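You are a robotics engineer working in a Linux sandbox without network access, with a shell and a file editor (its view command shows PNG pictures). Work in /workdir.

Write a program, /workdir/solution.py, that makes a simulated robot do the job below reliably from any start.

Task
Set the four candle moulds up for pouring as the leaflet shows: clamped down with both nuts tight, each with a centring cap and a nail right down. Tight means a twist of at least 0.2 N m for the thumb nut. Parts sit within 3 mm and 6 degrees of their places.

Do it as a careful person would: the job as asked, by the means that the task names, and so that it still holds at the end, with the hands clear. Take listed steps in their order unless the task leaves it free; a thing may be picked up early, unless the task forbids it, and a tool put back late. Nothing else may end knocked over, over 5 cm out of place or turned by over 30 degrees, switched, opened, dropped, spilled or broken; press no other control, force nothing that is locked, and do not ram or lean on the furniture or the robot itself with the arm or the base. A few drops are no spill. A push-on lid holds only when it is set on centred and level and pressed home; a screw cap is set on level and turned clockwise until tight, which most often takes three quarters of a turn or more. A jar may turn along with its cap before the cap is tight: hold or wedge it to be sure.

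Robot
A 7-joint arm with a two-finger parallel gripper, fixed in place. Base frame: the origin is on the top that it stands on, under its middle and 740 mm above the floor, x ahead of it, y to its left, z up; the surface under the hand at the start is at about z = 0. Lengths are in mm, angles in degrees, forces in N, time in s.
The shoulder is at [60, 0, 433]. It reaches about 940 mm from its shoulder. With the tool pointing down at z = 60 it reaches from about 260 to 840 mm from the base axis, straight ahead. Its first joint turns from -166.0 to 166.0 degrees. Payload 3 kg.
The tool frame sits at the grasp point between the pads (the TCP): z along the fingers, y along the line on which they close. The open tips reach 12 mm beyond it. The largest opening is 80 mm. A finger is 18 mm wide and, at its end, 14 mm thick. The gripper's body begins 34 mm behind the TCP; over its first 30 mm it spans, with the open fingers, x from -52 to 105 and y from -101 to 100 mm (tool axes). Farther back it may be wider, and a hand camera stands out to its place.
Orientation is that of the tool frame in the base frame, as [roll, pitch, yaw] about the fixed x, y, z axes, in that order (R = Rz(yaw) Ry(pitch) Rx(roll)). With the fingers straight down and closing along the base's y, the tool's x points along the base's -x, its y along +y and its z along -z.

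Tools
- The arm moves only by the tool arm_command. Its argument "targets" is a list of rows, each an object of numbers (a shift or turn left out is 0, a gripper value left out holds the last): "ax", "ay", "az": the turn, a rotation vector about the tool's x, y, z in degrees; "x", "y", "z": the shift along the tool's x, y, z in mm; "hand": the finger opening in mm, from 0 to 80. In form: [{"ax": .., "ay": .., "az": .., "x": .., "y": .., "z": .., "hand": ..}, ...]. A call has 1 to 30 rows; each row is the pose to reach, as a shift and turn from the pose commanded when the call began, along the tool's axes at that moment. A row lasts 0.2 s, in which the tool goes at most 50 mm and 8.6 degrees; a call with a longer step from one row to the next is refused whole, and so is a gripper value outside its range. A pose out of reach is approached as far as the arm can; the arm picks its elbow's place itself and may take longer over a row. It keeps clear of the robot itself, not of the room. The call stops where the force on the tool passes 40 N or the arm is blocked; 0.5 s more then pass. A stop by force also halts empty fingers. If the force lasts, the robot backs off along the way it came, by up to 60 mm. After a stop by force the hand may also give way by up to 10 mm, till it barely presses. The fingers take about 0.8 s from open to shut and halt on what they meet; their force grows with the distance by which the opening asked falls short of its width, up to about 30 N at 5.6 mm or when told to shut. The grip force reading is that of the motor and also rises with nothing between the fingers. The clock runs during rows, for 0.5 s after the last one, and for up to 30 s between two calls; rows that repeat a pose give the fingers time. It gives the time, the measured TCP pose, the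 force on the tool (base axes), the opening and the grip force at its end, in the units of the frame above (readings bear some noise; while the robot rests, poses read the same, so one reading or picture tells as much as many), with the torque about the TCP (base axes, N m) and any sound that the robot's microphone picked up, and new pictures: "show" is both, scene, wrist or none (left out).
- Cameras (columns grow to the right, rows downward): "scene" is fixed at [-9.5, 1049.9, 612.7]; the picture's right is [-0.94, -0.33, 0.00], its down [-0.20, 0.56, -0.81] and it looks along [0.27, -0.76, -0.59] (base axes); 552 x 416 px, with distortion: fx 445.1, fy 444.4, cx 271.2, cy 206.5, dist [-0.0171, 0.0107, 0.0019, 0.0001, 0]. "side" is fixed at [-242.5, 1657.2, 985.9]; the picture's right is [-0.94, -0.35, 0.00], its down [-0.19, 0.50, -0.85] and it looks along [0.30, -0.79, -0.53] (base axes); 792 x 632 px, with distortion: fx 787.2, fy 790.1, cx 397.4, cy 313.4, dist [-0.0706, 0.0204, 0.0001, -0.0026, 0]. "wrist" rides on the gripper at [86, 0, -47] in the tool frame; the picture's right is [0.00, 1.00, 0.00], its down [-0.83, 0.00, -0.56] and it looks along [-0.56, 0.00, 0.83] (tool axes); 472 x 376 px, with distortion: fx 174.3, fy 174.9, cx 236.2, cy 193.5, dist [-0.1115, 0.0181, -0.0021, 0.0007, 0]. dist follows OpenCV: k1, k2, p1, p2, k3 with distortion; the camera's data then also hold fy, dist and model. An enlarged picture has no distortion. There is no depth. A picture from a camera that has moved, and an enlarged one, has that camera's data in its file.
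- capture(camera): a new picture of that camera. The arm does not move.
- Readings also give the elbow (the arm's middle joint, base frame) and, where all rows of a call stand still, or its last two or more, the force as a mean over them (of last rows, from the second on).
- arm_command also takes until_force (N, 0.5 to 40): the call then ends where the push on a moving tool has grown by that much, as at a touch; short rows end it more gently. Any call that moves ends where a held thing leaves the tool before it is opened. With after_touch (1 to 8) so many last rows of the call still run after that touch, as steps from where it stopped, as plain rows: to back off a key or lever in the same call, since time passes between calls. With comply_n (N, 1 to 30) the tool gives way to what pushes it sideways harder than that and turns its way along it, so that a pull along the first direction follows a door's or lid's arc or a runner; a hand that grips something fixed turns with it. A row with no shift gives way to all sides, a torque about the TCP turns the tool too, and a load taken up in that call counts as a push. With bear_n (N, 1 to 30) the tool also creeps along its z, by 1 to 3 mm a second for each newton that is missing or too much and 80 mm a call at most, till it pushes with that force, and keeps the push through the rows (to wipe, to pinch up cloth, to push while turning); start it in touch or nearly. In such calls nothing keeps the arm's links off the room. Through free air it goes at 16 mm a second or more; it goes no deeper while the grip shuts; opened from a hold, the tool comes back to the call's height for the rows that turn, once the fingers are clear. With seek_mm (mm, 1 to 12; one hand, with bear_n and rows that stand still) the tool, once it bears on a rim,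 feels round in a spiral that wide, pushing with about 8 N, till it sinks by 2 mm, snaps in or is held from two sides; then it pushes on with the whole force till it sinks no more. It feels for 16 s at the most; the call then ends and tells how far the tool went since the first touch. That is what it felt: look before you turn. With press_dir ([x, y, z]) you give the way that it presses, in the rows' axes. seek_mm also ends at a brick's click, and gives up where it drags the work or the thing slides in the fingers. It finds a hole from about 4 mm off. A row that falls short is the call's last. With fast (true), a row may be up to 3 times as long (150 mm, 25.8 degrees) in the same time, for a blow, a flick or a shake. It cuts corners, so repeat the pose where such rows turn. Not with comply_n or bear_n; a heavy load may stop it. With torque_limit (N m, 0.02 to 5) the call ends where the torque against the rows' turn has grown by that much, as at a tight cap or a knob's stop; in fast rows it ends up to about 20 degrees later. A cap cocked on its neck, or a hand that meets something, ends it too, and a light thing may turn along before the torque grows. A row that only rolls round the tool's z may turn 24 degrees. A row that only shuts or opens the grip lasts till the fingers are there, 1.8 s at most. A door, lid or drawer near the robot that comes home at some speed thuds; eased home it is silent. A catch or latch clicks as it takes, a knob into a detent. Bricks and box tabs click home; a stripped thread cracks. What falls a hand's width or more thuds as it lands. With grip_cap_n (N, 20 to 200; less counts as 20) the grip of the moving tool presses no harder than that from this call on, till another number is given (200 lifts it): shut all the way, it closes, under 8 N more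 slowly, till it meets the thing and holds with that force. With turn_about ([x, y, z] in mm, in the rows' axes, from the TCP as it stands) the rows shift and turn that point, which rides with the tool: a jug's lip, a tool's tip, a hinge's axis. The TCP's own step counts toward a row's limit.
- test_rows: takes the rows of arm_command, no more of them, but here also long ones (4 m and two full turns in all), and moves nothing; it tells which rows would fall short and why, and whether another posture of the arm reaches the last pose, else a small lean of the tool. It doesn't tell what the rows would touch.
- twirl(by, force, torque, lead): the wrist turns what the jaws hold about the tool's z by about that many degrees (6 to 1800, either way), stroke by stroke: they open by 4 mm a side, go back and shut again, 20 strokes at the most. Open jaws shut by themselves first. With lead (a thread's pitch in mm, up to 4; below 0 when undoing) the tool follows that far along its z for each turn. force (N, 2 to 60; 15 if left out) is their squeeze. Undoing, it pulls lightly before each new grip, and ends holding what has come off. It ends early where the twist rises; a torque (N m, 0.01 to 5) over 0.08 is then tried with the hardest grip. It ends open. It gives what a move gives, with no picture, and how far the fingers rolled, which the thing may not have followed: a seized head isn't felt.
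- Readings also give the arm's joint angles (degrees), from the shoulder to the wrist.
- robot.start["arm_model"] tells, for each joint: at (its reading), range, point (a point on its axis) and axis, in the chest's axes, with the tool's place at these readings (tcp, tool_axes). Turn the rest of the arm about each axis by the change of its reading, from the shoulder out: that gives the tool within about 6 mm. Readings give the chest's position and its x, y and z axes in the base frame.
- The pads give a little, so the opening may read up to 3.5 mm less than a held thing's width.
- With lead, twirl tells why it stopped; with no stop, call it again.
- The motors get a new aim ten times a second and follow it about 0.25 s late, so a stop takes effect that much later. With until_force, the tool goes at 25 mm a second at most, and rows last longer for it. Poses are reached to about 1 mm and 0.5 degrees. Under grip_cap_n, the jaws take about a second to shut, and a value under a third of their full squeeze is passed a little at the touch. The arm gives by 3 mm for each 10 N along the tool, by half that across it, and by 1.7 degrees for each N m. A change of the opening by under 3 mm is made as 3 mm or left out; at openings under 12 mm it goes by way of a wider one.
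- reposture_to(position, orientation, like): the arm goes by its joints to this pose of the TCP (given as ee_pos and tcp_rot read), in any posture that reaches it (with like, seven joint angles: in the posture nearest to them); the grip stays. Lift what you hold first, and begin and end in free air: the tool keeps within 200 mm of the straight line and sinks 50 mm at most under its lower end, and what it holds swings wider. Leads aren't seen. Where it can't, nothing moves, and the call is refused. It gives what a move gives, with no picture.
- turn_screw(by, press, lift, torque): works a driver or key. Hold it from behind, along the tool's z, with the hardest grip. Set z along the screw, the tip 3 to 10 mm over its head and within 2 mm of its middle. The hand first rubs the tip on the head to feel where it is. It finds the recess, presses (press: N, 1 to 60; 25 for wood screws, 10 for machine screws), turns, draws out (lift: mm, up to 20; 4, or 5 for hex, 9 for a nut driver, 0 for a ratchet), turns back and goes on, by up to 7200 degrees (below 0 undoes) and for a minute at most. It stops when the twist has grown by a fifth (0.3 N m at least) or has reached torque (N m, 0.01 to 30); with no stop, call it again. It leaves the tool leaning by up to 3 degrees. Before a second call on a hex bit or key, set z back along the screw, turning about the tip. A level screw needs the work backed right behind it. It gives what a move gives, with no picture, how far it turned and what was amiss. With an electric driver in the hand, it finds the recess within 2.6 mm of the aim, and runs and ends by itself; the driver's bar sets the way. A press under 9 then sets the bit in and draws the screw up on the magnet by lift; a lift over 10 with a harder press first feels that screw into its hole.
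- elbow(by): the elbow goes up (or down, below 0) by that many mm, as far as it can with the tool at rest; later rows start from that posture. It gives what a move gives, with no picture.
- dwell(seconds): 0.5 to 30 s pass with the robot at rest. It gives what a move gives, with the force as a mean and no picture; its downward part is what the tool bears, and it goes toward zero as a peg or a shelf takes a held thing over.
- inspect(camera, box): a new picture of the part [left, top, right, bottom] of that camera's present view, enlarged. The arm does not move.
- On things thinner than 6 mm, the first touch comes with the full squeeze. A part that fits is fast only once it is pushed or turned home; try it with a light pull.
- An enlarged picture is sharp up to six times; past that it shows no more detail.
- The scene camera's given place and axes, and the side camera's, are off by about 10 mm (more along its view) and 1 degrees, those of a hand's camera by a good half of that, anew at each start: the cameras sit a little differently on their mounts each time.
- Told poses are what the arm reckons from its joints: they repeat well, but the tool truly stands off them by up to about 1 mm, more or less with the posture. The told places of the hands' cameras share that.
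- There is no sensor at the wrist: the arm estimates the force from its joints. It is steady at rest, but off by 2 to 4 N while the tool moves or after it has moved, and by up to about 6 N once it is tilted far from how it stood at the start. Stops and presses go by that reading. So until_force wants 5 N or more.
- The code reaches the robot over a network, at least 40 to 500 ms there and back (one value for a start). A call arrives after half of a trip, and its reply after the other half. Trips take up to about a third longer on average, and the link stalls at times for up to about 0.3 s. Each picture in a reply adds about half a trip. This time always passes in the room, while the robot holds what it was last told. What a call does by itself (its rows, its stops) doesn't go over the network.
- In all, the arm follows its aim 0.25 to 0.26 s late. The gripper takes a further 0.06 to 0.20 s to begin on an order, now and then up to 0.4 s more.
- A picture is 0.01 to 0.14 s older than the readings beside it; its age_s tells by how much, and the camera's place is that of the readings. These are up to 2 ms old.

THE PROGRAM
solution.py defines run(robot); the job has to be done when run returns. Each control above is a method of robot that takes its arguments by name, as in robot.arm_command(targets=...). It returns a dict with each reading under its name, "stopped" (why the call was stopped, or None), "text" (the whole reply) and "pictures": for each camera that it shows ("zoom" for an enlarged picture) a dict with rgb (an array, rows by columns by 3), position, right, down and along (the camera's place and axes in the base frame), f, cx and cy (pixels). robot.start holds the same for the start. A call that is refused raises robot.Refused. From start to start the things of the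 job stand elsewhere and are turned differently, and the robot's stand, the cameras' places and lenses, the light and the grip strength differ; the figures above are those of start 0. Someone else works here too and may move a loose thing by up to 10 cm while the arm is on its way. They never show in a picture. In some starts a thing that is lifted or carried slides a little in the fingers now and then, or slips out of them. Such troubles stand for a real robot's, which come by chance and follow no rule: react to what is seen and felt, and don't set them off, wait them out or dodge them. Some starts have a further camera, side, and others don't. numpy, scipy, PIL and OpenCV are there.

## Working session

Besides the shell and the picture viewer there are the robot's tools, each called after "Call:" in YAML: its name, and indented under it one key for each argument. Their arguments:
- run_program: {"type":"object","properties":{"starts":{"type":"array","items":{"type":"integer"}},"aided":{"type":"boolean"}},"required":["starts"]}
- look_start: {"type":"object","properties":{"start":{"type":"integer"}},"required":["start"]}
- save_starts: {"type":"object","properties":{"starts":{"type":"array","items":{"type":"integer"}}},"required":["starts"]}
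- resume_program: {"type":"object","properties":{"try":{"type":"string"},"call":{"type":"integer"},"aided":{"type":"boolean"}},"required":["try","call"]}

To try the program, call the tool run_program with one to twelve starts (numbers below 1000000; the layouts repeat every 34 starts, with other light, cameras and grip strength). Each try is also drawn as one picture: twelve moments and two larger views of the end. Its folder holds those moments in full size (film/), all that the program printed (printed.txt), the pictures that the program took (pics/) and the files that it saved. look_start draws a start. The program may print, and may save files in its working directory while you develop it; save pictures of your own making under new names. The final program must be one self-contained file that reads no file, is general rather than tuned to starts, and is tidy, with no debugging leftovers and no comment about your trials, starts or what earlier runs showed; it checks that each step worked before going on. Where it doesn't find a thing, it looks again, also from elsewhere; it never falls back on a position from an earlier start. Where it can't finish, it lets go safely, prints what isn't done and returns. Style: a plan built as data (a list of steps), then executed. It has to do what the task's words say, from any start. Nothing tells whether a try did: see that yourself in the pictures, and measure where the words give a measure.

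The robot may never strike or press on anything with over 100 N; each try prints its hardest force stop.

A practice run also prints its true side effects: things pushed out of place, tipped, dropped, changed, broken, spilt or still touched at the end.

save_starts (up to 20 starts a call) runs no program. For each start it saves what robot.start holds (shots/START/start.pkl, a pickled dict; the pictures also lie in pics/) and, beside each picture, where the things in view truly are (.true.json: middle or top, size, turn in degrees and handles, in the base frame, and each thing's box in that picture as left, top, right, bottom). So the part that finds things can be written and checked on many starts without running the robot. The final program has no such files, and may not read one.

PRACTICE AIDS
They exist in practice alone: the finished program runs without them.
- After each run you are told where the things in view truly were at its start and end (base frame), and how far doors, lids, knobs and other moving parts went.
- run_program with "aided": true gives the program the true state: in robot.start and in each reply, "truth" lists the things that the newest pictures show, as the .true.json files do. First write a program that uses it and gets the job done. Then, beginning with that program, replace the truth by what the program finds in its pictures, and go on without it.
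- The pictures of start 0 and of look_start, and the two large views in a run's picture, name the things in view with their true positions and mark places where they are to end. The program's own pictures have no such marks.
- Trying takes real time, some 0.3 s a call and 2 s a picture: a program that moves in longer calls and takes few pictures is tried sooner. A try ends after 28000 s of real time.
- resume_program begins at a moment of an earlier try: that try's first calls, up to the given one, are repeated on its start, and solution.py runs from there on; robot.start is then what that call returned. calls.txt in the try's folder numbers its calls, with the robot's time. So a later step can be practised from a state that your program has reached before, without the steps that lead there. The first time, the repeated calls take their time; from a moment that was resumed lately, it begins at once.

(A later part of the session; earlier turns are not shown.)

```bash
cd /workdir && cat > solution.py <<'EOF'
import numpy as np, cv2, pickle
from scipy.spatial.transform import Rotation as Rot
def sv(n,p): cv2.imwrite(n+'.png',p['rgb'][:,:,::-1])
def run(robot):
    print([m for m in dir(robot) if not m.startswith('_')])
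    r=robot.inspect(camera='wrist',box=[100,90,420,270]); p=r['pictures']['zoom']
    print(r['text']); print({k:(v if k!='rgb' else v.shape) for k,v in p.items()})
    for b in ([110,95,260,250],[245,95,400,250],[130,100,200,160],[190,100,260,160],[120,160,195,240]):
        r=robot.inspect(camera='wrist',box=b); p=r['pictures']['zoom']
        print(r['text'],{k:(v if k!='rgb' else v.shape) for k,v in p.items()})
    for b in ([220,120,345,200],[195,170,320,285],[150,240,270,375],[290,70,510,230],[110,0,230,70]):
        r=robot.inspect(camera='scene',box=b); p=r['pictures']['zoom']
        print({k:(v if k!='rgb' else v.shape) for k,v in p.items()})
    r=robot.inspect(camera='side',box=[260,80,380,200])
EOF
```

```text
(no output)
```

Call:
run_program:
  starts: [0]
  aided: true

```text
start 0: the program ran to its end; ended at 1 s after 12 calls; force stops 0; side effects: none; picture: runs/003_start0/film.png
truly, at the start (base frame, mm): cooling plate middle [257.0, 368.0, 43.0], turned -98.0 degrees; single mould middle [297.0, 179.0, 43.0], turned -91.0 degrees; centring cap middle [202.0, 182.0, 21.0], turned -91.0 degrees; long nail middle [274.0, 688.0, 59.0], turned -90.0 degrees; single mould middle [311.0, 97.0, 43.0], turned -7.0 degrees; centring cap middle [200.0, 100.0, 21.0], turned -91.0 degrees; long nail middle [274.0, 643.0, 59.0], turned -90.0 degrees; single mould middle [392.0, 177.0, 43.0], turned -91.0 degrees; centring cap middle [198.0, 18.0, 21.0], turned -91.0 degrees; long nail middle [274.0, 598.0, 59.0], turned -90.0 degrees; single mould middle [390.0, 95.0, 43.0], turned -91.0 degrees; centring cap middle [293.0, 15.0, 21.0], turned -91.0 degrees; long nail middle [274.0, 553.0, 59.0], turned -90.0 degrees; clamp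 plate middle [382.0, 620.0, 25.0], turned -90.0 degrees; thumb nut middle [201.0, 686.0, 17.0], turned -119.0 degrees; thumb nut middle [212.0, 575.0, 17.0], turned -90.0 degrees
truly, at the end (base frame, mm): cooling plate middle [257.0, 368.0, 43.0], turned -98.0 degrees; single mould middle [297.0, 179.0, 43.0], turned -91.0 degrees; centring cap middle [202.0, 182.0, 21.0], turned -91.0 degrees; long nail middle [274.0, 688.0, 59.0], turned -90.0 degrees; single mould middle [311.0, 97.0, 43.0], turned -7.0 degrees; centring cap middle [200.0, 100.0, 21.0], turned -91.0 degrees; long nail middle [274.0, 643.0, 59.0], turned -90.0 degrees; single mould middle [392.0, 177.0, 43.0], turned -91.0 degrees; centring cap middle [198.0, 18.0, 21.0], turned -91.0 degrees; long nail middle [274.0, 598.0, 59.0], turned -90.0 degrees; single mould middle [390.0, 95.0, 43.0], turned -91.0 degrees; centring cap middle [293.0, 15.0, 21.0], turned -91.0 degrees; long nail middle [274.0, 553.0, 59.0], turned -90.0 degrees; clamp plate middle [382.0, 620.0, 25.0], turned -90.0 degrees; thumb nut middle [201.0, 686.0, 17.0], turned -119.0 degrees; thumb nut middle [212.0, 575.0, 17.0], turned -90.0 degrees
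 own {'position': array([421.9, 236.8, 391.1]), 'right': array([4.e-04, 1.e+00, 5.e-04]), 'down': array([ 8.268e-01, -5.000e-04,  5.626e-01]), 'along': array([ 5.626e-01,  2.000e-04, -8.268e-01]), 'f': 373.9, 'cx': 25.8, 'cy': 239.3, 'age_s': 0.03, 'rgb': (376, 472, 3)}
5.65 times; it has an f, cx and cy of its own {'position': array([421.9, 236.8, 391.1]), 'right': array([4.e-04, 1.e+00, 5.e-04]), 'down': array([ 8.267e-01, -6.000e-04,  5.626e-01]), 'along': array([ 5.626e-01,  2.000e-04, -8.268e-01]), 'f': 984.5, 'cx': 662.9, 'cy': 566.1, 'age_s': 0.044, 'rgb': (376, 472, 3)}
5.95 times; it has an f, cx and cy of its own {'position': array([421.9, 236.8, 391.1]), 'right': array([5.e-04, 1.e+00, 6.e-04]), 'down': array([ 8.267e-01, -7.000e-04,  5.627e-01]), 'along': array([ 5.627e-01,  2.000e-04, -8.267e-01]), 'f': 1037.6, 'cx': 306.1, 'cy': 575.7, 'age_s': 0.014, 'rgb': (376, 472, 3)}
4.45 times; it has an f, cx and cy of its own {'position': array([421.9, 236.8, 391.1]), 'right': array([5.e-04, 1.e+00, 6.e-04]), 'down': array([ 8.267e-01, -8.000e-04,  5.627e-01]), 'along': array([ 5.627e-01,  3.000e-04, -8.267e-01]), 'f': 774.9, 'cx': 603.4, 'cy': 155.8, 'age_s': 0.018, 'rgb': (376, 472, 3)}
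{'position': array([  -9.5, 1049.9,  612.7]), 'right': array([-0.9436, -0.331 ,  0.    ]), 'down': array([-0.1955,  0.5573, -0.807 ]), 'along': array([ 0.2671, -0.7615, -0.5906]), 'f': 1962.7, 'cx': 225.9, 'cy': 414.4, 'age_s': 0.085, 'rgb': (417, 552, 3)}
{'position': array([  -9.5, 1049.9,  612.7]), 'right': array([-0.9436, -0.331 ,  0.    ]), 'down': array([-0.1955,  0.5573, -0.807 ]), 'along': array([ 0.2671, -0.7615, -0.5906]), 'f': 1612.5, 'cx': 325.6, 'cy': 132.4, 'age_s': 0.099, 'rgb': (417, 552, 3)}
{'position': array([  -9.5, 1049.9,  612.7]), 'right': array([-0.9436, -0.331 ,  0.    ]), 'down': array([-0.1955,  0.5573, -0.807 ]), 'along': array([ 0.2671, -0.7615, -0.5906]), 'f': 1371.9, 'cx': 464.8, 'cy': -103.4, 'age_s': 0.102, 'rgb': (417, 552, 3)}
{'position': array([  -9.5, 1049.9,  612.7]), 'right': array([-0.9436, -0.331 ,  0.    ]), 'down': array([-0.1955,  0.5573, -0.807 ]), 'along': array([ 0.2671, -0.7615, -0.5906]), 'f': 1109.4, 'cx': -47.0, 'cy': 351.0, 'age_s': 0.116, 'rgb': (417, 552, 3)}
{'position': array([  -9.5, 1049.9,  612.7]), 'right': array([-0.9436, -0.331 ,  0.    ]), 'down': array([-0.1955,  0.5573, -0.807 ]), 'along': array([ 0.2671, -0.7615, -0.5906]), 'f': 2031.2, 'cx': 740.4, 'cy': 982.3, 'age_s': 0.066, 'rgb': (417, 552, 3)}
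```

```bash
cd /workdir && ls runs/003_start0 runs/003_start0/pics; head -c 1500 runs/003_start0/printed.txt; cat runs/003_start0/calls.txt | head -5; python3 -c "
import cv2,numpy as np,glob
fs=sorted(glob.glob('runs/003_start0/pics/*zoom*.png'));print(fs)
ims=[cv2.imread(f) for f in fs]
a=[cv2.resize(i,(600,478),interpolation=cv2.INTER_CUBIC)[::-1,::-1] for i in ims[:6]]
cv2.imwrite('my/a.png',np.vstack([np.hstack(a[:3]),np.hstack(a[3:])]))
a=[cv2.resize(i,(600,453),interpolation=cv2.INTER_CUBIC) for i in ims[6:]]
cv2.imwrite('my/b.png',np.vstack([np.hstack(a[:3]),np.hstack(a[3:])]))
"
```

```text
runs/003_start0:
calls.txt
film
film.png
pics
printed.txt
solution.py

runs/003_start0/pics:
000_scene.json
000_scene.png
000_side.json
000_side.png
000_wrist.json
000_wrist.png
001_zoom.json
001_zoom.png
002_zoom.json
002_zoom.png
003_zoom.json
003_zoom.png
004_zoom.json
004_zoom.png
005_zoom.json
005_zoom.png
006_zoom.json
006_zoom.png
007_zoom.json
007_zoom.png
008_zoom.json
008_zoom.png
009_zoom.json
009_zoom.png
010_zoom.json
010_zoom.png
011_zoom.json
011_zoom.png
012_zoom.json
012_zoom.png
['Refused', 'start']
1.29 times; it has an f, cx and cy of its own
{'position': array([421.9, 236.8, 391.1]), 'right': array([4.e-04, 1.e+00, 4.e-04]), 'down': array([ 8.268e-01, -5.000e-04,  5.626e-01]), 'along': array([ 5.626e-01,  1.000e-04, -8.268e-01]), 'f': 224.0, 'cx': 195.9, 'cy': 207.5, 'age_s': 0.023, 'rgb': (376, 472, 3)}
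2.23 times; it has an f, cx and cy of its own {'position': array([421.9, 236.8, 391.1]), 'right': array([4.e-04, 1.e+00, 4.e-04]), 'down': array([ 8.268e-01, -5.000e-04,  5.626e-01]), 'along': array([ 5.626e-01,  2.000e-04, -8.268e-01]), 'f': 388.1, 'cx': 363.5, 'cy': 240.0, 'age_s': 0.037, 'rgb': (376, 472, 3)}
2.15 times; it has an f, cx and cy of its own {'position': array([421.9, 236.8, 391.1]), 'right': array([4.e-04, 1.e+00, 5.e-04]), 'down': array([ 8.268e-01, -5.000e-04,  5.626e-01]), 'along': array([ 5.626e-01,  2.000e-04, -8.268e-01]), 'f': 373.9, 'cx': 25.8, 'cy': 239.3, 'age_s': 0.03, 'rgb': (376, 472, 3)}
5.65 times; it has an f, cx and cy of its own {'position': array([421.9, 236.8, 391.1]), 'right': array([4.e-04, 1.e+00, 5.e-04]), 'down': array([ 8.267e-01, -6.000e-04,  5.626e-01]), 'along': array([ 5.626e-01,  2.000e-04, -8.268e-01]), 'f': 984.5, 'cx': 662.9, 'cy': 566.1, 'age_s': 0.044, 'rgb': (376, 472, 3)}
5.95 times; it has an f, cx and cy of its own {'position': array([421.9, 236.8, 391.1]), 'right': array([5.e-04, 1.e+00, 6.e-04]), 'down': array([ 8.267e-01, -7.000e-04,  5.627e-01]), 'along': array([ 5.627e-01,  2.000e-04, -1 0.1 s inspect
2 0.1 s inspect
3 0.2 s inspect
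4 0.3 s inspect
5 0.4 s inspect
['runs/003_start0/pics/001_zoom.png', 'runs/003_start0/pics/002_zoom.png', 'runs/003_start0/pics/003_zoom.png', 'runs/003_start0/pics/004_zoom.png', 'runs/003_start0/pics/005_zoom.png', 'runs/003_start0/pics/006_zoom.png', 'runs/003_start0/pics/007_zoom.png', 'runs/003_start0/pics/008_zoom.png', 'runs/003_start0/pics/009_zoom.png', 'runs/003_start0/pics/010_zoom.png', 'runs/003_start0/pics/011_zoom.png', 'runs/003_start0/pics/012_zoom.png']
```

View /workdir/my/a.png

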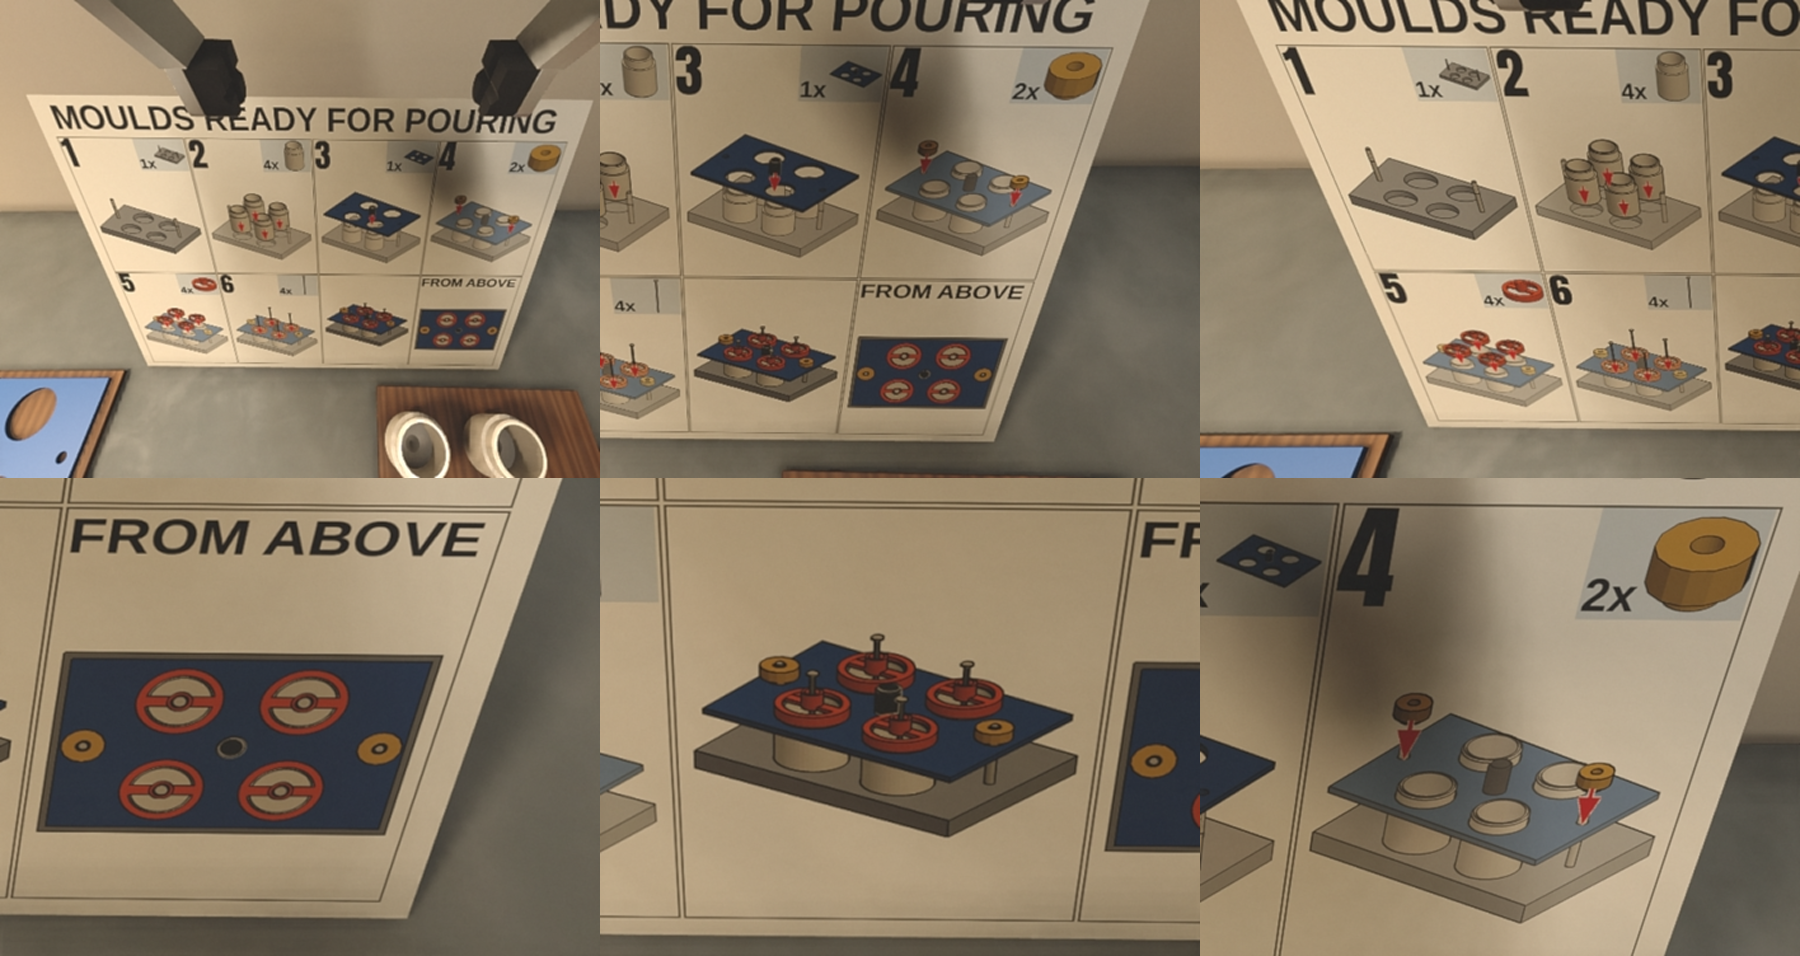

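View /workdir/my/b.png

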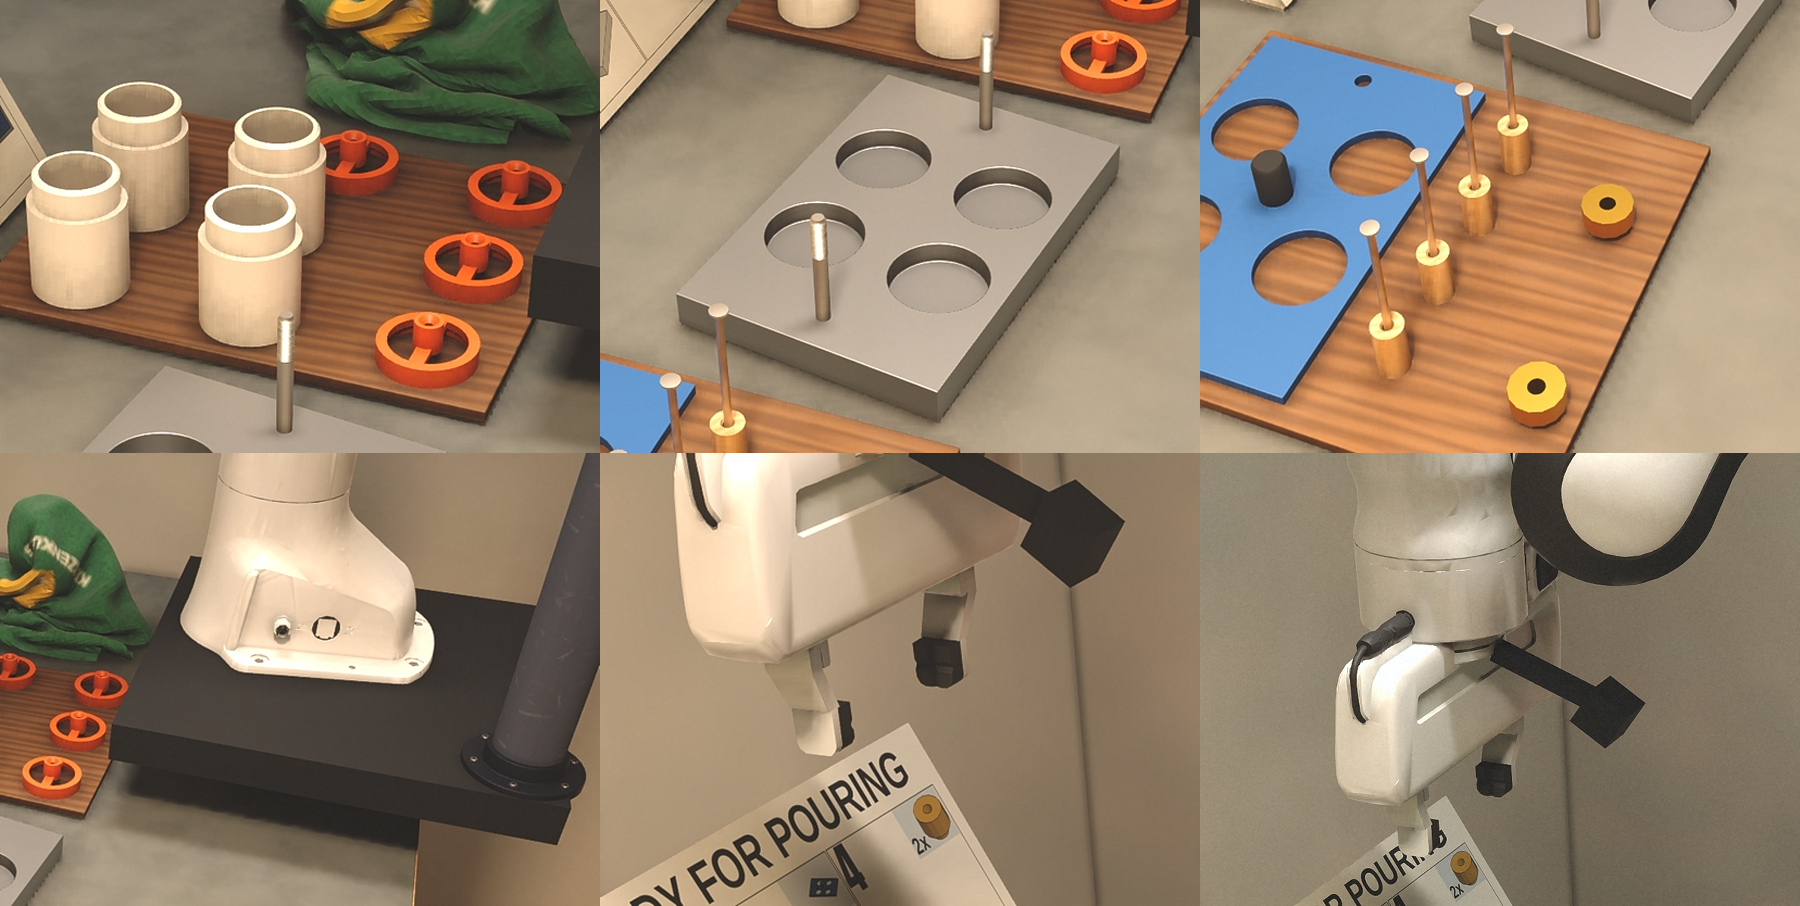

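```bash
cd /workdir && python3 -c "
import json
for i in range(34):
    t=json.load(open(f'shots/{i}/pics/000_scene.true.json'))['things']
    for x in t:
        if x['tilt']>2 or (x['name']=='thumb nut' and x['foot_top_z'][0]!=9): print(i,x)
"; pip list 2>/dev/null | head -40; which gcc g++ cc; free -g
mkdir -p dev && cat > dev/base.py <<'EOF'
import numpy as np, cv2, pickle
from scipy.spatial.transform import Rotation as Rot
np.set_printoptions(precision=2,suppress=True,linewidth=200)
def pose(R,p):
    T=np.eye(4);T[:3,:3]=R;T[:3,3]=p;return T
def rpose(r): return pose(Rot.from_euler('xyz',r['tcp_rot'],degrees=True).as_matrix(),r['ee_pos'])
def down(p,yaw,tilt=0):
    "tool x towards azimuth yaw"
    return pose(Rot.from_euler('z',yaw,degrees=True).as_matrix()@np.diag([1.,-1,-1])@Rot.from_euler('y',tilt,degrees=True).as_matrix(),p)
class Arm:
    def __init__(s,robot):
        s.robot=robot;s.r=robot.start;s.cmd=rpose(s.r);s.n=0
        s.cams=dict(robot.start['pictures'])
        w=s.cams['wrist'];s.mount=np.linalg.inv(rpose(s.r))@pose(np.array([w['right'],w['down'],w['along']]).T,w['position'])
    def go(s,T,step=40,rstep=8,hand=None,**kw):
        while True:
            D=np.linalg.inv(s.cmd)@T
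            rv=Rot.from_matrix(D[:3,:3]).as_rotvec(degrees=True);d=D[:3,3]
            n=int(max(1,np.ceil(np.linalg.norm(d)/step),np.ceil(np.linalg.norm(rv)/rstep)))
            m=min(n,30)
            rows=[dict(zip(('ax','ay','az','x','y','z'),map(float,np.r_[rv,d]*(k+1)/n))) for k in range(m)]
            if hand is not None:
                for r in rows:r['hand']=hand
            s.r=s.robot.arm_command(targets=rows,**kw)
            s.cmd=s.cmd@pose(Rot.from_rotvec(rv*m/n,degrees=True).as_matrix(),d*m/n)
            if s.r['stopped']:
                print('STOP',s.r['stopped']);s.cmd=rpose(s.r);return s.r
            if m==n:break
        E=np.linalg.inv(T)@rpose(s.r)
        print('go',T[:3,3],'err',rpose(s.r)[:3,3]-T[:3,3],Rot.from_matrix(E[:3,:3]).as_rotvec(degrees=True),s.r['joint angles'],s.r['ft_force'],s.r['time_s'])
        return s.r
    def pix(s,cam,P):
        c=s.cams[cam]
        C=rpose(s.r)@s.mount if cam=='wrist' else pose(np.array([c['right'],c['down'],c['along']]).T,c['position'])
        q=(np.atleast_2d(P)-C[:3,3])@C[:3,:3]
        K=np.array([[c['f'],0,c['cx']],[0,c['fy'],c['cy']],[0,0,1]])
        return cv2.projectPoints(q,np.zeros(3),np.zeros(3),K,np.array(c['dist'],float))[0][:,0]
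    def zoom(s,cam,c,h):
        P=np.array(c)+np.array([[a,b,d] for a in(-1,1) for b in (-1,1) for d in (-1,1)])*np.array(h,float)
        u=s.pix(cam,P);H,W=s.cams[cam]['rgb'].shape[:2]
        lo=np.clip(u.min(0),0,[W-10,H-10]);hi=np.clip(u.max(0),lo+10,[W,H])
        return s.robot.inspect(camera=cam,box=[int(v) for v in np.r_[lo,hi]])
EOF
cat dev/base.py > solution.py; cat >> solution.py <<'EOF'
def run(robot):
    a=Arm(robot)
    C=np.array([257,368,0.])
    a.go(down([257,368,250],180))
    print(a.r['text']); print(a.r.keys())
    r=robot.capture(camera='wrist'); print(r.keys(), r['truth'] if 'truth' in r else '')
    for yaw,z in ((180,150),(250,200),(320,150),(30,200),(70,130)):
        d=np.array([np.cos(np.radians(yaw)),np.sin(np.radians(yaw)),0])
        a.go(down(C+[0,0,z]+d*10,yaw))
        robot.capture(camera='wrist')
        a.zoom('wrist',C+[0,0,40],[80,100,20])
        a.zoom('wrist',C+[0,0,20],[50,50,1])
        a.zoom('scene',a.cmd[:3,3]+[0,0,40],[80,60,50])
    a.go(down([257,368,250],0))
    a.go(down([257,368,250],270))
    for c,h,z in (([382,620,20],[70,105,10],170),([201,686,17],[18,18,10],140),([274,688,59],[10,10,50],150),([297,179,43],[28,28,35],160),([202,182,21],[28,28,12],160)):
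        for yaw,dd in ((270,40),(0,70)):
            d=np.array([np.cos(np.radians(yaw)),np.sin(np.radians(yaw)),0])
            if c[1]<200 and yaw==270: yaw=300;d=np.array([1.,0,0]);dd=30
            a.go(down(np.array([c[0],c[1],z])+d*dd,yaw))
            a.zoom('wrist',c,h)
    a.go(down([320,0,150],0))
    for x,z,t in [(x,z,t) for t in (0,-10,-20) for x in (260,240,220,200,185) for z in (26,60)]:
        D=np.linalg.inv(a.cmd)@down([x,0,z],0,t)
        rv=Rot.from_matrix(D[:3,:3]).as_rotvec(degrees=True)
        r=robot.test_rows(targets=[dict(zip(('ax','ay','az','x','y','z'),map(float,np.r_[rv,D[:3,3]])))])
        print(x,z,t,r['text'], [k for k in r])
EOF
```

```text
2 {'name': 'thumb nut', 'centre': [171.0, 442.0, 11.0], 'size': [27.0, 27.0, 16.0], 'yaw': -76.0, 'tilt': 48, 'foot_top_z': [-7.0, 30.0], 'box': [244, 280, 256, 293]}
6 {'name': 'thumb nut', 'centre': [166.0, 604.0, 13.0], 'size': [27.0, 27.0, 16.0], 'yaw': 96.0, 'tilt': 90, 'foot_top_z': [-5.0, 30.0], 'box': [218, 287, 227, 297]}
6 {'name': 'thumb nut', 'centre': [170.0, 458.0, 10.0], 'size': [27.0, 27.0, 16.0], 'yaw': 168.0, 'tilt': 14, 'foot_top_z': [-2.0, 21.0], 'box': [251, 254, 260, 264]}
8 {'name': 'thumb nut', 'centre': [165.0, 475.0, 13.0], 'size': [27.0, 27.0, 16.0], 'yaw': 84.0, 'tilt': 90, 'foot_top_z': [-5.0, 30.0], 'box': [256, 290, 270, 303]}
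11 {'name': 'thumb nut', 'centre': [170.0, 498.0, 10.0], 'size': [27.0, 27.0, 16.0], 'yaw': 28.0, 'tilt': 14, 'foot_top_z': [-2.0, 22.0], 'box': [350, 316, 364, 331]}
13 {'name': 'thumb nut', 'centre': [170.0, 504.0, 10.0], 'size': [27.0, 27.0, 16.0], 'yaw': -152.0, 'tilt': 13, 'foot_top_z': [-2.0, 22.0], 'box': [244, 316, 263, 337]}
15 {'name': 'thumb nut', 'centre': [164.0, 566.0, 13.0], 'size': [27.0, 27.0, 16.0], 'yaw': -101.0, 'tilt': 90, 'foot_top_z': [-5.0, 30.0], 'box': [332, 298, 345, 315]}
18 {'name': 'thumb nut', 'centre': [172.0, 590.0, 12.0], 'size': [27.0, 27.0, 16.0], 'yaw': 79.0, 'tilt': 54, 'foot_top_z': [-7.0, 31.0], 'box': [268, 366, 284, 383]}
20 {'name': 'thumb nut', 'centre': [423.0, 186.0, 13.0], 'size': [27.0, 27.0, 16.0], 'yaw': -136.0, 'tilt': 90, 'foot_top_z': [-5.0, 30.0], 'box': [249, 164, 255, 173]}
21 {'name': 'thumb nut', 'centre': [167.0, 590.0, 13.0], 'size': [27.0, 27.0, 16.0], 'yaw': -89.0, 'tilt': 90, 'foot_top_z': [-5.0, 30.0], 'box': [174, 368, 194, 388]}
24 {'name': 'thumb nut', 'centre': [165.0, 592.0, 13.0], 'size': [27.0, 27.0, 16.0], 'yaw': -98.0, 'tilt': 90, 'foot_top_z': [-5.0, 30.0], 'box': [275, 357, 290, 378]}
27 {'name': 'thumb nut', 'centre': [170.0, 559.0, 11.0], 'size': [27.0, 27.0, 16.0], 'yaw': -24.0, 'tilt': 48, 'foot_top_z': [-7.0, 30.0], 'box': [230, 302, 245, 317]}
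29 {'name': 'thumb nut', 'centre': [173.0, 691.0, 10.0], 'size': [27.0, 27.0, 16.0], 'yaw': 117.0, 'tilt': 13, 'foot_top_z': [-2.0, 22.0], 'box': [210, 302, 225, 316]}
33 {'name': 'thumb nut', 'centre': [454.0, -121.0, 8.0], 'size': [27.0, 27.0, 16.0], 'yaw': -115.0, 'tilt': 0, 'foot_top_z': [0.0, 16.0], 'box': [272, 294, 288, 312]}
               total        used        free      shared  buff/cache   available
Mem:               3           0           3           0           0           3
Swap:              0           0           0which: no gcc in (/usr/local/sbin:/usr/local/bin:/usr/sbin:/usr/bin:/sbin:/bin)
which: no g++ in (/usr/local/sbin:/usr/local/bin:/usr/sbin:/usr/bin:/sbin:/bin)
which: no cc in (/usr/local/sbin:/usr/local/bin:/usr/sbin:/usr/bin:/sbin:/bin)
```

Call:
run_program:
  starts: [0]
  aided: true

```text
start 0: the program ran to its end; ended at 51 s after 80 calls; force stops 0; side effects: none; picture: runs/004_start0/film.png
truly, at the start (base frame, mm): cooling plate middle [257.0, 368.0, 43.0], turned -98.0 degrees; single mould middle [297.0, 179.0, 43.0], turned -91.0 degrees; centring cap middle [202.0, 182.0, 21.0], turned -91.0 degrees; long nail middle [274.0, 688.0, 59.0], turned -90.0 degrees; single mould middle [311.0, 97.0, 43.0], turned -7.0 degrees; centring cap middle [200.0, 100.0, 21.0], turned -91.0 degrees; long nail middle [274.0, 643.0, 59.0], turned -90.0 degrees; single mould middle [392.0, 177.0, 43.0], turned -91.0 degrees; centring cap middle [198.0, 18.0, 21.0], turned -91.0 degrees; long nail middle [274.0, 598.0, 59.0], turned -90.0 degrees; single mould middle [390.0, 95.0, 43.0], turned -91.0 degrees; centring cap middle [293.0, 15.0, 21.0], turned -91.0 degrees; long nail middle [274.0, 553.0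, 59.0], turned -90.0 degrees; clamp plate middle [382.0, 620.0, 25.0], turned -90.0 degrees; thumb nut middle [201.0, 686.0, 17.0], turned -119.0 degrees; thumb nut middle [212.0, 575.0, 17.0], turned -90.0 degrees
truly, at the end (base frame, mm): cooling plate middle [257.0, 368.0, 43.0], turned -98.0 degrees; single mould middle [297.0, 179.0, 43.0], turned -91.0 degrees; centring cap middle [202.0, 182.0, 21.0], turned -91.0 degrees; long nail middle [274.0, 688.0, 59.0], turned -90.0 degrees; single mould middle [311.0, 97.0, 43.0], turned -7.0 degrees; centring cap middle [200.0, 100.0, 21.0], turned -91.0 degrees; long nail middle [274.0, 643.0, 59.0], turned -90.0 degrees; single mould middle [392.0, 177.0, 43.0], turned -91.0 degrees; centring cap middle [198.0, 18.0, 21.0], turned -91.0 degrees; long nail middle [274.0, 598.0, 59.0], turned -90.0 degrees; single mould middle [390.0, 95.0, 43.0], turned -91.0 degrees; centring cap middle [293.0, 15.0, 21.0], turned -91.0 degrees; long nail middle [274.0, 553.0, 59.0], turned -90.0 degrees; clamp plate middle [382.0, 620.0, 25.0], turned -90.0 degrees; thumb nut middle [201.0, 686.0, 17.0], turned -119.0 degrees; thumb nut middle [212.0, 575.0, 17.0], turned -90.0 degrees
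 joint 3, 4, 7 at its end (1 is at the shoulder); short by 117.0 mm and 16.0 degrees; another posture of the arm reaches the last pose) ['stopped', 'text', 'would fall short', 'truth', 'pictures']
260 60 -20 would fall short: row 1 (row 1: joint 3, 4, 7 at its end (1 is at the shoulder); short by 74.0 mm and 13.0 degrees; another posture of the arm reaches the last pose) ['stopped', 'text', 'would fall short', 'truth', 'pictures']
240 26 -20 would fall short: row 1 (row 1: joint 3, 4, 7 at its end (1 is at the shoulder); short by 132.0 mm and 17.0 degrees; another posture of the arm reaches the last pose) ['stopped', 'text', 'would fall short', 'truth', 'pictures']
240 60 -20 would fall short: row 1 (row 1: joint 3, 4, 7 at its end (1 is at the shoulder); short by 92.0 mm and 14.0 degrees; another posture of the arm reaches the last pose) ['stopped', 'text', 'would fall short', 'truth', 'pictures']
220 26 -20 would fall short: row 1 (row 1: joint 3, 4, 7 at its end (1 is at the shoulder); short by 141.0 mm and 17.0 degrees; another posture of the arm reaches the last pose) ['stopped', 'text', 'would fall short', 'truth', 'pictures']
220 60 -20 would fall short: row 1 (row 1: joint 3, 4, 7 at its end (1 is at the shoulder); short by 103.0 mm and 14.0 degrees; another posture of the arm reaches the last pose) ['stopped', 'text', 'would fall short', 'truth', 'pictures']
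200 26 -20 would fall short: row 1 (row 1: joint 3, 4, 7 at its end (1 is at the shoulder); short by 153.0 mm and 17.0 degrees; another posture of the arm reaches the last pose) ['stopped', 'text', 'would fall short', 'truth', 'pictures']
200 60 -20 would fall short: row 1 (row 1: joint 3, 4, 7 at its end (1 is at the shoulder); short by 128.0 mm and 17.0 degrees; another posture of the arm reaches the last pose) ['stopped', 'text', 'would fall short', 'truth', 'pictures']
185 26 -20 would fall short: row 1 (row 1: joint 3, 4, 7 at its end (1 is at the shoulder); short by 171.0 mm and 19.0 degrees; no clear posture reaches the last pose from here; it does with the tool turned by [0.0, 15.0, 0.0] degrees about the base axes) ['stopped', 'text', 'would fall short', 'truth', 'pictures']
185 60 -20 would fall short: row 1 (row 1: joint 4, 7 at its end (1 is at the shoulder); short by 143.0 mm and 17.0 degrees; no clear posture reaches the last pose from here; it does with the tool turned by [-14.0, 0.0, 5.0] degrees about the base axes) ['stopped', 'text', 'would fall short', 'truth', 'pictures']
```

```bash
cd /workdir; cut -c1-330 runs/004_start0/printed.txt | head -36; tail -30 runs/004_start0/printed.txt | sed 's/would fall short: row 1.*degrees;//; s/\[.stopped.*//' | cut -c1-150 | head -20
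```

```text
go [257. 368. 250.] err [-0.4 -0.2  0.2] [ 0.1 -0.  -0.1] [41.6, -2.5, 20.6, 153.1, 1.6, 29.2, 60.7] [0.8, 0.0, -0.2] 2.3
time_s: 2.3
ee_pos: [256.6, 367.8, 250.2]
tcp_rot: [-179.9, 0.0, -179.9]
ft_force: [0.8, 0.0, -0.2]
torque: [0.1, 0.19, -0.21]
width: 80.0
grasp_force: 0.0
joint angles: [41.6, -2.5, 20.6, 153.1, 1.6, 29.2, 60.7]
elbow: [88.1, 64.0, 752.0]
joints allow a turn about the tool's z of: [60.0, -270.0]
chest position: [-0.2, -0.0, 432.8]
chest axes: [[1.0, 0.0001, 0.0], [-0.0001, 1.0, 0.0], [0.0, 0.0, 1.0]]
dict_keys(['stopped', 'text', 'time_s', 'ee_pos', 'tcp_rot', 'ft_force', 'torque', 'width', 'grasp_force', 'joint angles', 'elbow', "joints allow a turn about the tool's z of", 'chest position', 'chest axes', 'truth', 'pictures'])
dict_keys(['stopped', 'text', 'taken', 'truth', 'pictures']) [{'name': 'cooling plate', 'centre': [257.0, 368.0, 43.0], 'size': [220.0, 150.0, 86.0], 'yaw': -98.0, 'tilt': 0, 'foot_top_z': [0.0, 86.0]}, {'name': 'single mould', 'centre': [297.0, 179.0, 43.0], 'size': [52.0, 52.0, 68.0], 'yaw': -91.0, 'tilt': 0, 'foot_top_z': [9.
go [247. 368. 150.] err [-0.5 -0.4 -0.1] [ 0. -0.  0.] [45.8, 16.2, 13.6, 152.0, -17.3, 12.8, 75.7] [0.1, 1.2, 1.3] 3.7
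go [253.58 358.6  200.  ] err [-0.18 -0.1   0.  ] [-0.   0.  -0.3] [24.2, 6.6, 35.1, 154.7, -11.1, 20.3, -0.7] [0.6, 2.3, -0.2] 6.3
go [264.66 361.57 150.  ] err [-0.66  0.03 -0.1 ] [ 0.   0.2 -0.4] [20.0, 20.1, 32.7, 149.5, -39.9, 17.2, -50.7] [0.0, 1.6, 1.6] 8.9
go [265.66 373.   200.  ] err [-0.16 -0.2  -0.4 ] [-0.2  0.1  0. ] [-5.6, 17.7, 60.4, 149.4, -37.2, 26.5, -122.2] [0.3, 0.7, -1.1] 11.6
go [260.42 377.4  130.  ] err [-0.42 -0.1  -0.2 ] [-0.1 -0.1 -0.3] [5.4, 33.1, 45.8, 143.3, -63.6, 26.1, -143.1] [1.5, 2.4, 2.1] 13.4
go [257. 368. 250.] err [ 0.1 -0.6  0. ] [-0.   0.1  0.2] [-45.1, 8.2, 104.3, 152.8, -16.2, 30.2, -106.4] [0.9, 2.3, 0.0] 16.1
go [257. 368. 250.] err [ 0.2 -0.3 -0.2] [-0.  0. -0.] [-56.7, 4.8, 117.1, 153.0, -8.7, 29.5, -21.9] [0.6, 1.1, -0.3] 19.1
go [382. 580. 170.] err [ 0.2 -0.1  1.2] [-0.   0.  -0.2] [-86.8, -48.1, 143.5, 98.2, 37.6, 46.6, -51.2] [-1.0, 0.1, -1.6] 21.8
go [452. 620. 170.] err [-0.5  0.4  0.1] [-0.2 -0.1 -0. ] [-96.0, -59.8, 143.0, 76.3, 38.4, 56.8, -140.5] [0.8, 0.7, 1.6] 25.5
go [201. 646. 140.] err [-0.6 -1.  -0.3] [ 0.2 -0.2  0.3] [-60.6, -59.0, 131.5, 96.5, 55.1, 51.2, -42.2] [0.8, 1.7, 0.0] 28.5
go [271. 686. 140.] err [-0.7 -0.2 -0.1] [-0.1  0.2 -0.3] [-79.8, -60.0, 144.2, 80.9, 39.7, 52.0, -127.1] [-1.8, 0.2, -0.1] 31.6
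go [274. 648. 150.] err [-0.8  0.1  0.1] [0.2 0.2 0.2] [-68.1, -61.3, 130.2, 90.7, 54.5, 55.0, -46.4] [0.3, 2.3, -0.3] 34.6
go [344. 688. 150.] err [-0.8  0.4  0. ] [ 0.1 -0.1 -0.3] [-86.8, -64.5, 141.8, 71.5, 41.6, 57.6, -131.2] [-0.9, 1.4, 0.0] 37.6
go [327. 179. 160.] err [-0.5  0.   0.2] [ 0.2 -0.1  0. ] [-68.8, -17.3, 118.8, 163.3, 62.9, 17.0, -130.7] [0.2, 2.4, -0.5] 41.0
go [367. 179. 160.] err [-0.1  0.2  0. ] [-0.1 -0.1 -0.3] [-86.3, -16.7, 128.8, 159.0, 51.4, 16.7, -186.8] [-1.3, 0.5, 0.7] 43.2
go [232. 182. 160.] err [-0.5  0.1  0.7] [0.  0.  0.1] [-35.9, -10.6, 104.7, 173.8, 71.3, 10.8, -122.0] [2.2, 1.2, 0.1] 45.5
go [272. 182. 160.] err [-0.1 -0.1 -0.1] [ 0.   0.1 -0.3] [-54.0, -12.3, 113.7, 169.9, 65.9, 12.3, -185.5] [0.2, 1.5, 1.8] 47.7
go [320.   0. 150.] err [-18.8  73.3   3.6] [-0.  0.  0.] [-99.2, -6.2, 135.9, 173.6, 66.6, 4.8, -209.7] [0.6, 1.6, 0.9] 49.3
260 26 0 would fall short: row 1 (row 1: joint 4, 7 at its end (1 is at the shoulder); short by 135.0 mm and 0.0 degrees; another posture of the arm reaches the last pose) ['stopped', 'text', 'would fall short', 'truth', 'pictures']
260 60 0 would fall short: row 1 (row 1: joint 4, 7 at its end (1 is at the shoulder); short by 105.0 mm and 0.0 degrees; another posture of the arm reaches the last pose) ['stopped', 'text', 'would fall short', 'truth', 'pictures']
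240 26 0 would fall short: row 1 (row 1: joint 4, 7 at its end (1 is at the shoulder); short by 145.0 mm and 0.0 degrees; another posture of the arm reaches the last pose) ['stopped', 'text', 'would fall short', 'truth', 'pictures']
260 26 0  another posture of the arm reaches the last pose) 
260 60 0  another posture of the arm reaches the last pose) 
240 26 0  another posture of the arm reaches the last pose) 
240 60 0  another posture of the arm reaches the last pose) 
220 26 0  another posture of the arm reaches the last pose) 
220 60 0  another posture of the arm reaches the last pose) 
200 26 0  no clear posture reaches the last pose from here; it does with the tool turned by [0.0, 30.0, 0.0] degrees about the base axes) 
200 60 0  no clear posture reaches the last pose from here; it does with the tool turned by [-11.0, 11.0, 0.0] degrees about the base axes) 
185 26 0  no clear posture reaches the last pose from here) 
185 60 0  no clear posture reaches the last pose from here; it does with the tool turned by [-21.0, 21.0, 0.0] degrees about the base axes) 
260 26 -10  another posture of the arm reaches the last pose) 
260 60 -10  another posture of the arm reaches the last pose) 
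240 26 -10  another posture of the arm reaches the last pose) 
240 60 -10  another posture of the arm reaches the last pose) 
220 26 -10  another posture of the arm reaches the last pose) 
220 60 -10  another posture of the arm reaches the last pose) 
200 26 -10  no clear posture reaches the last pose from here; it does with the tool turned by [0.0, 15.0, 0.0] degrees about the base axes) 
200 60 -10  no clear posture reaches the last pose from here; it does with the tool turned by [-15.0, 0.0, 3.0] degrees about the base axes) 
185 26 -10  no clear posture reaches the last pose from here; it does with the tool turned by [0.0, 30.0, 0.0] degrees about the base axes) 
185 60 -10  no clear posture reaches the last pose from here; it does with the tool turned by [-15.0, 0.0, 3.0] degrees about the base axes) 
```

```bash
cd /workdir && cat > dev/sheet.py <<'EOF'
import cv2,numpy as np,glob,sys
def sheet(ims,out,cols=4,w=400):
    ims=[cv2.imread(i) if isinstance(i,str) else i for i in ims]
    h=int(w*ims[0].shape[0]/ims[0].shape[1])
    a=[cv2.resize(i,(w,h),interpolation=cv2.INTER_AREA if i.shape[1]>w else cv2.INTER_CUBIC) for i in ims]
    while len(a)%cols:a.append(a[0]*0)
    cv2.imwrite(out,np.vstack([np.hstack(a[i:i+cols]) for i in range(0,len(a),cols)]))
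if __name__=='__main__':
    d=glob.glob('runs/'+sys.argv[1]+'*')[0];cols=int(sys.argv[2]);w=int(sys.argv[3])
    fs=[f for n in sys.argv[4:] for f in sorted(glob.glob(f'{d}/pics/{int(n):03d}_*.png'))]
    ims=[]
    for f in fs:
        i=cv2.imread(f);cv2.putText(i,f.split('/')[-1][:-4],(4,16),0,.55,(0,255,0),1);ims.append(i)
    sheet(ims,'my/a.png',cols,w)
EOF
ls runs/004_start0/pics | grep png | tr '\n' ' '; python3 dev/sheet.py 004 4 472 1 2 3 4 22 23 24 25 26 28 29 30; cp my/a.png my/b.png;  python3 dev/sheet.py 004 5 380 5 9 13 17 21
```

```text
000_scene.png 000_side.png 000_wrist.png 002_wrist.png 004_wrist.png 005_zoom.png 006_zoom.png 007_zoom.png 010_wrist.png 011_zoom.png 012_zoom.png 013_zoom.png 015_wrist.png 016_zoom.png 017_zoom.png 018_zoom.png 021_wrist.png 022_zoom.png 023_zoom.png 024_zoom.png 026_wrist.png 027_zoom.png 028_zoom.png 029_zoom.png 034_zoom.png 037_zoom.png 039_zoom.png 042_zoom.png 044_zoom.png 047_zoom.png 049_zoom.png 052_zoom.png 054_zoom.png 056_zoom.png 
```

View /workdir/my/b.png

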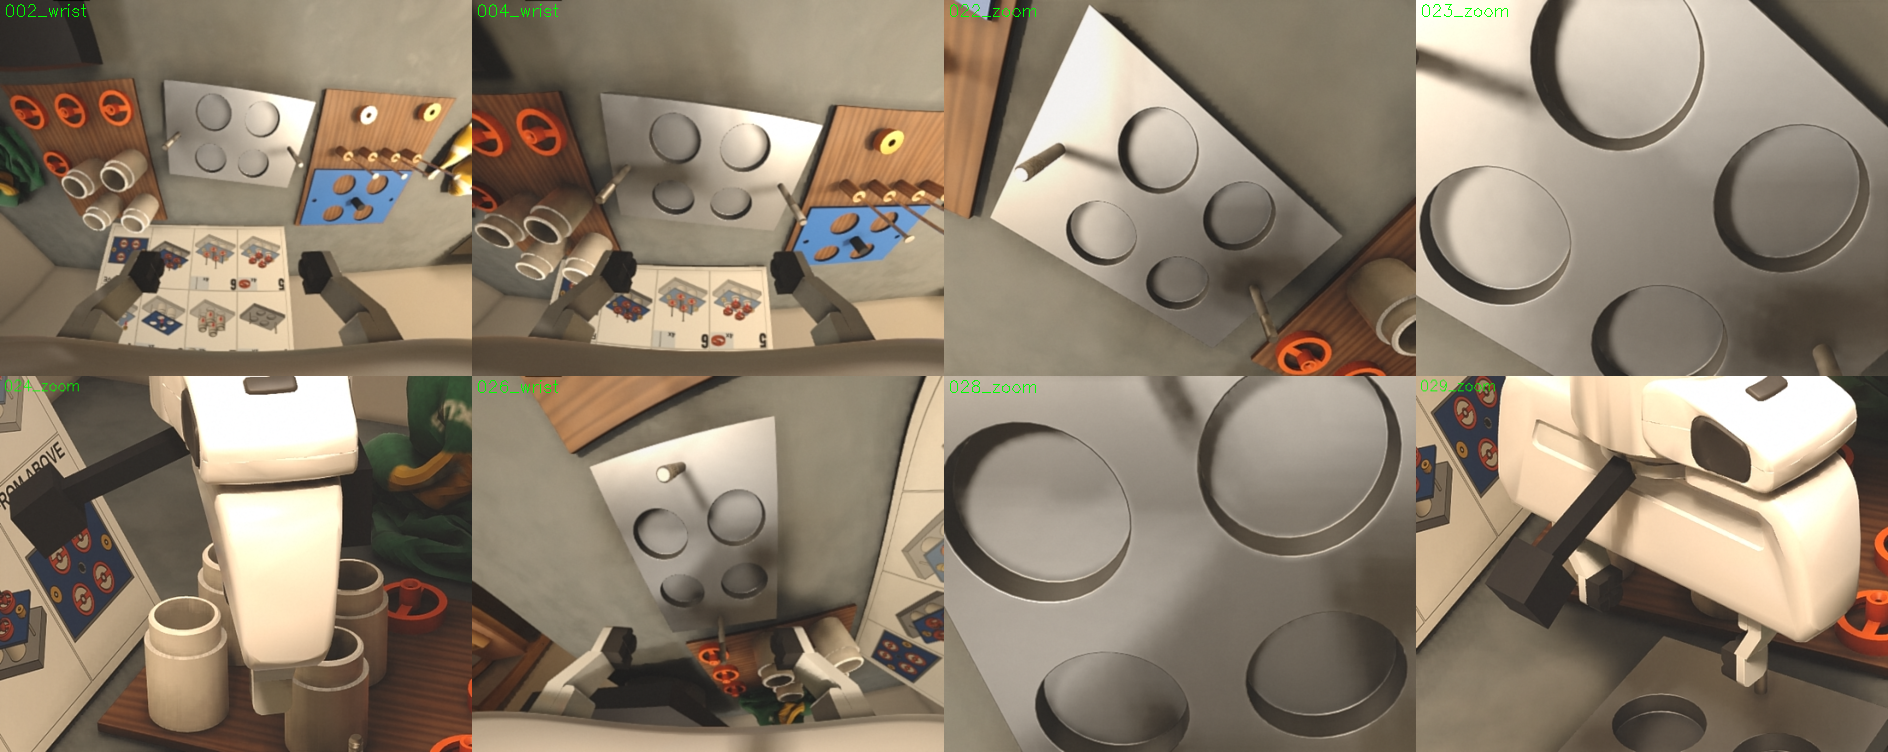

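View /workdir/my/a.png

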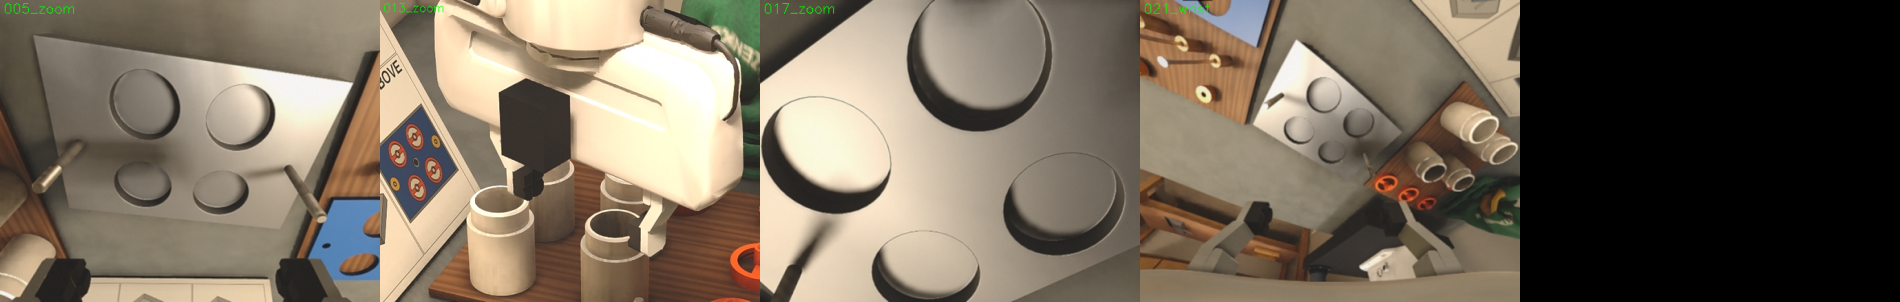

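```bash
cd /workdir && python3 dev/sheet.py 004 5 380 34 37 39 42 44 47 49 52 54 56
```

```text
(no output)
```

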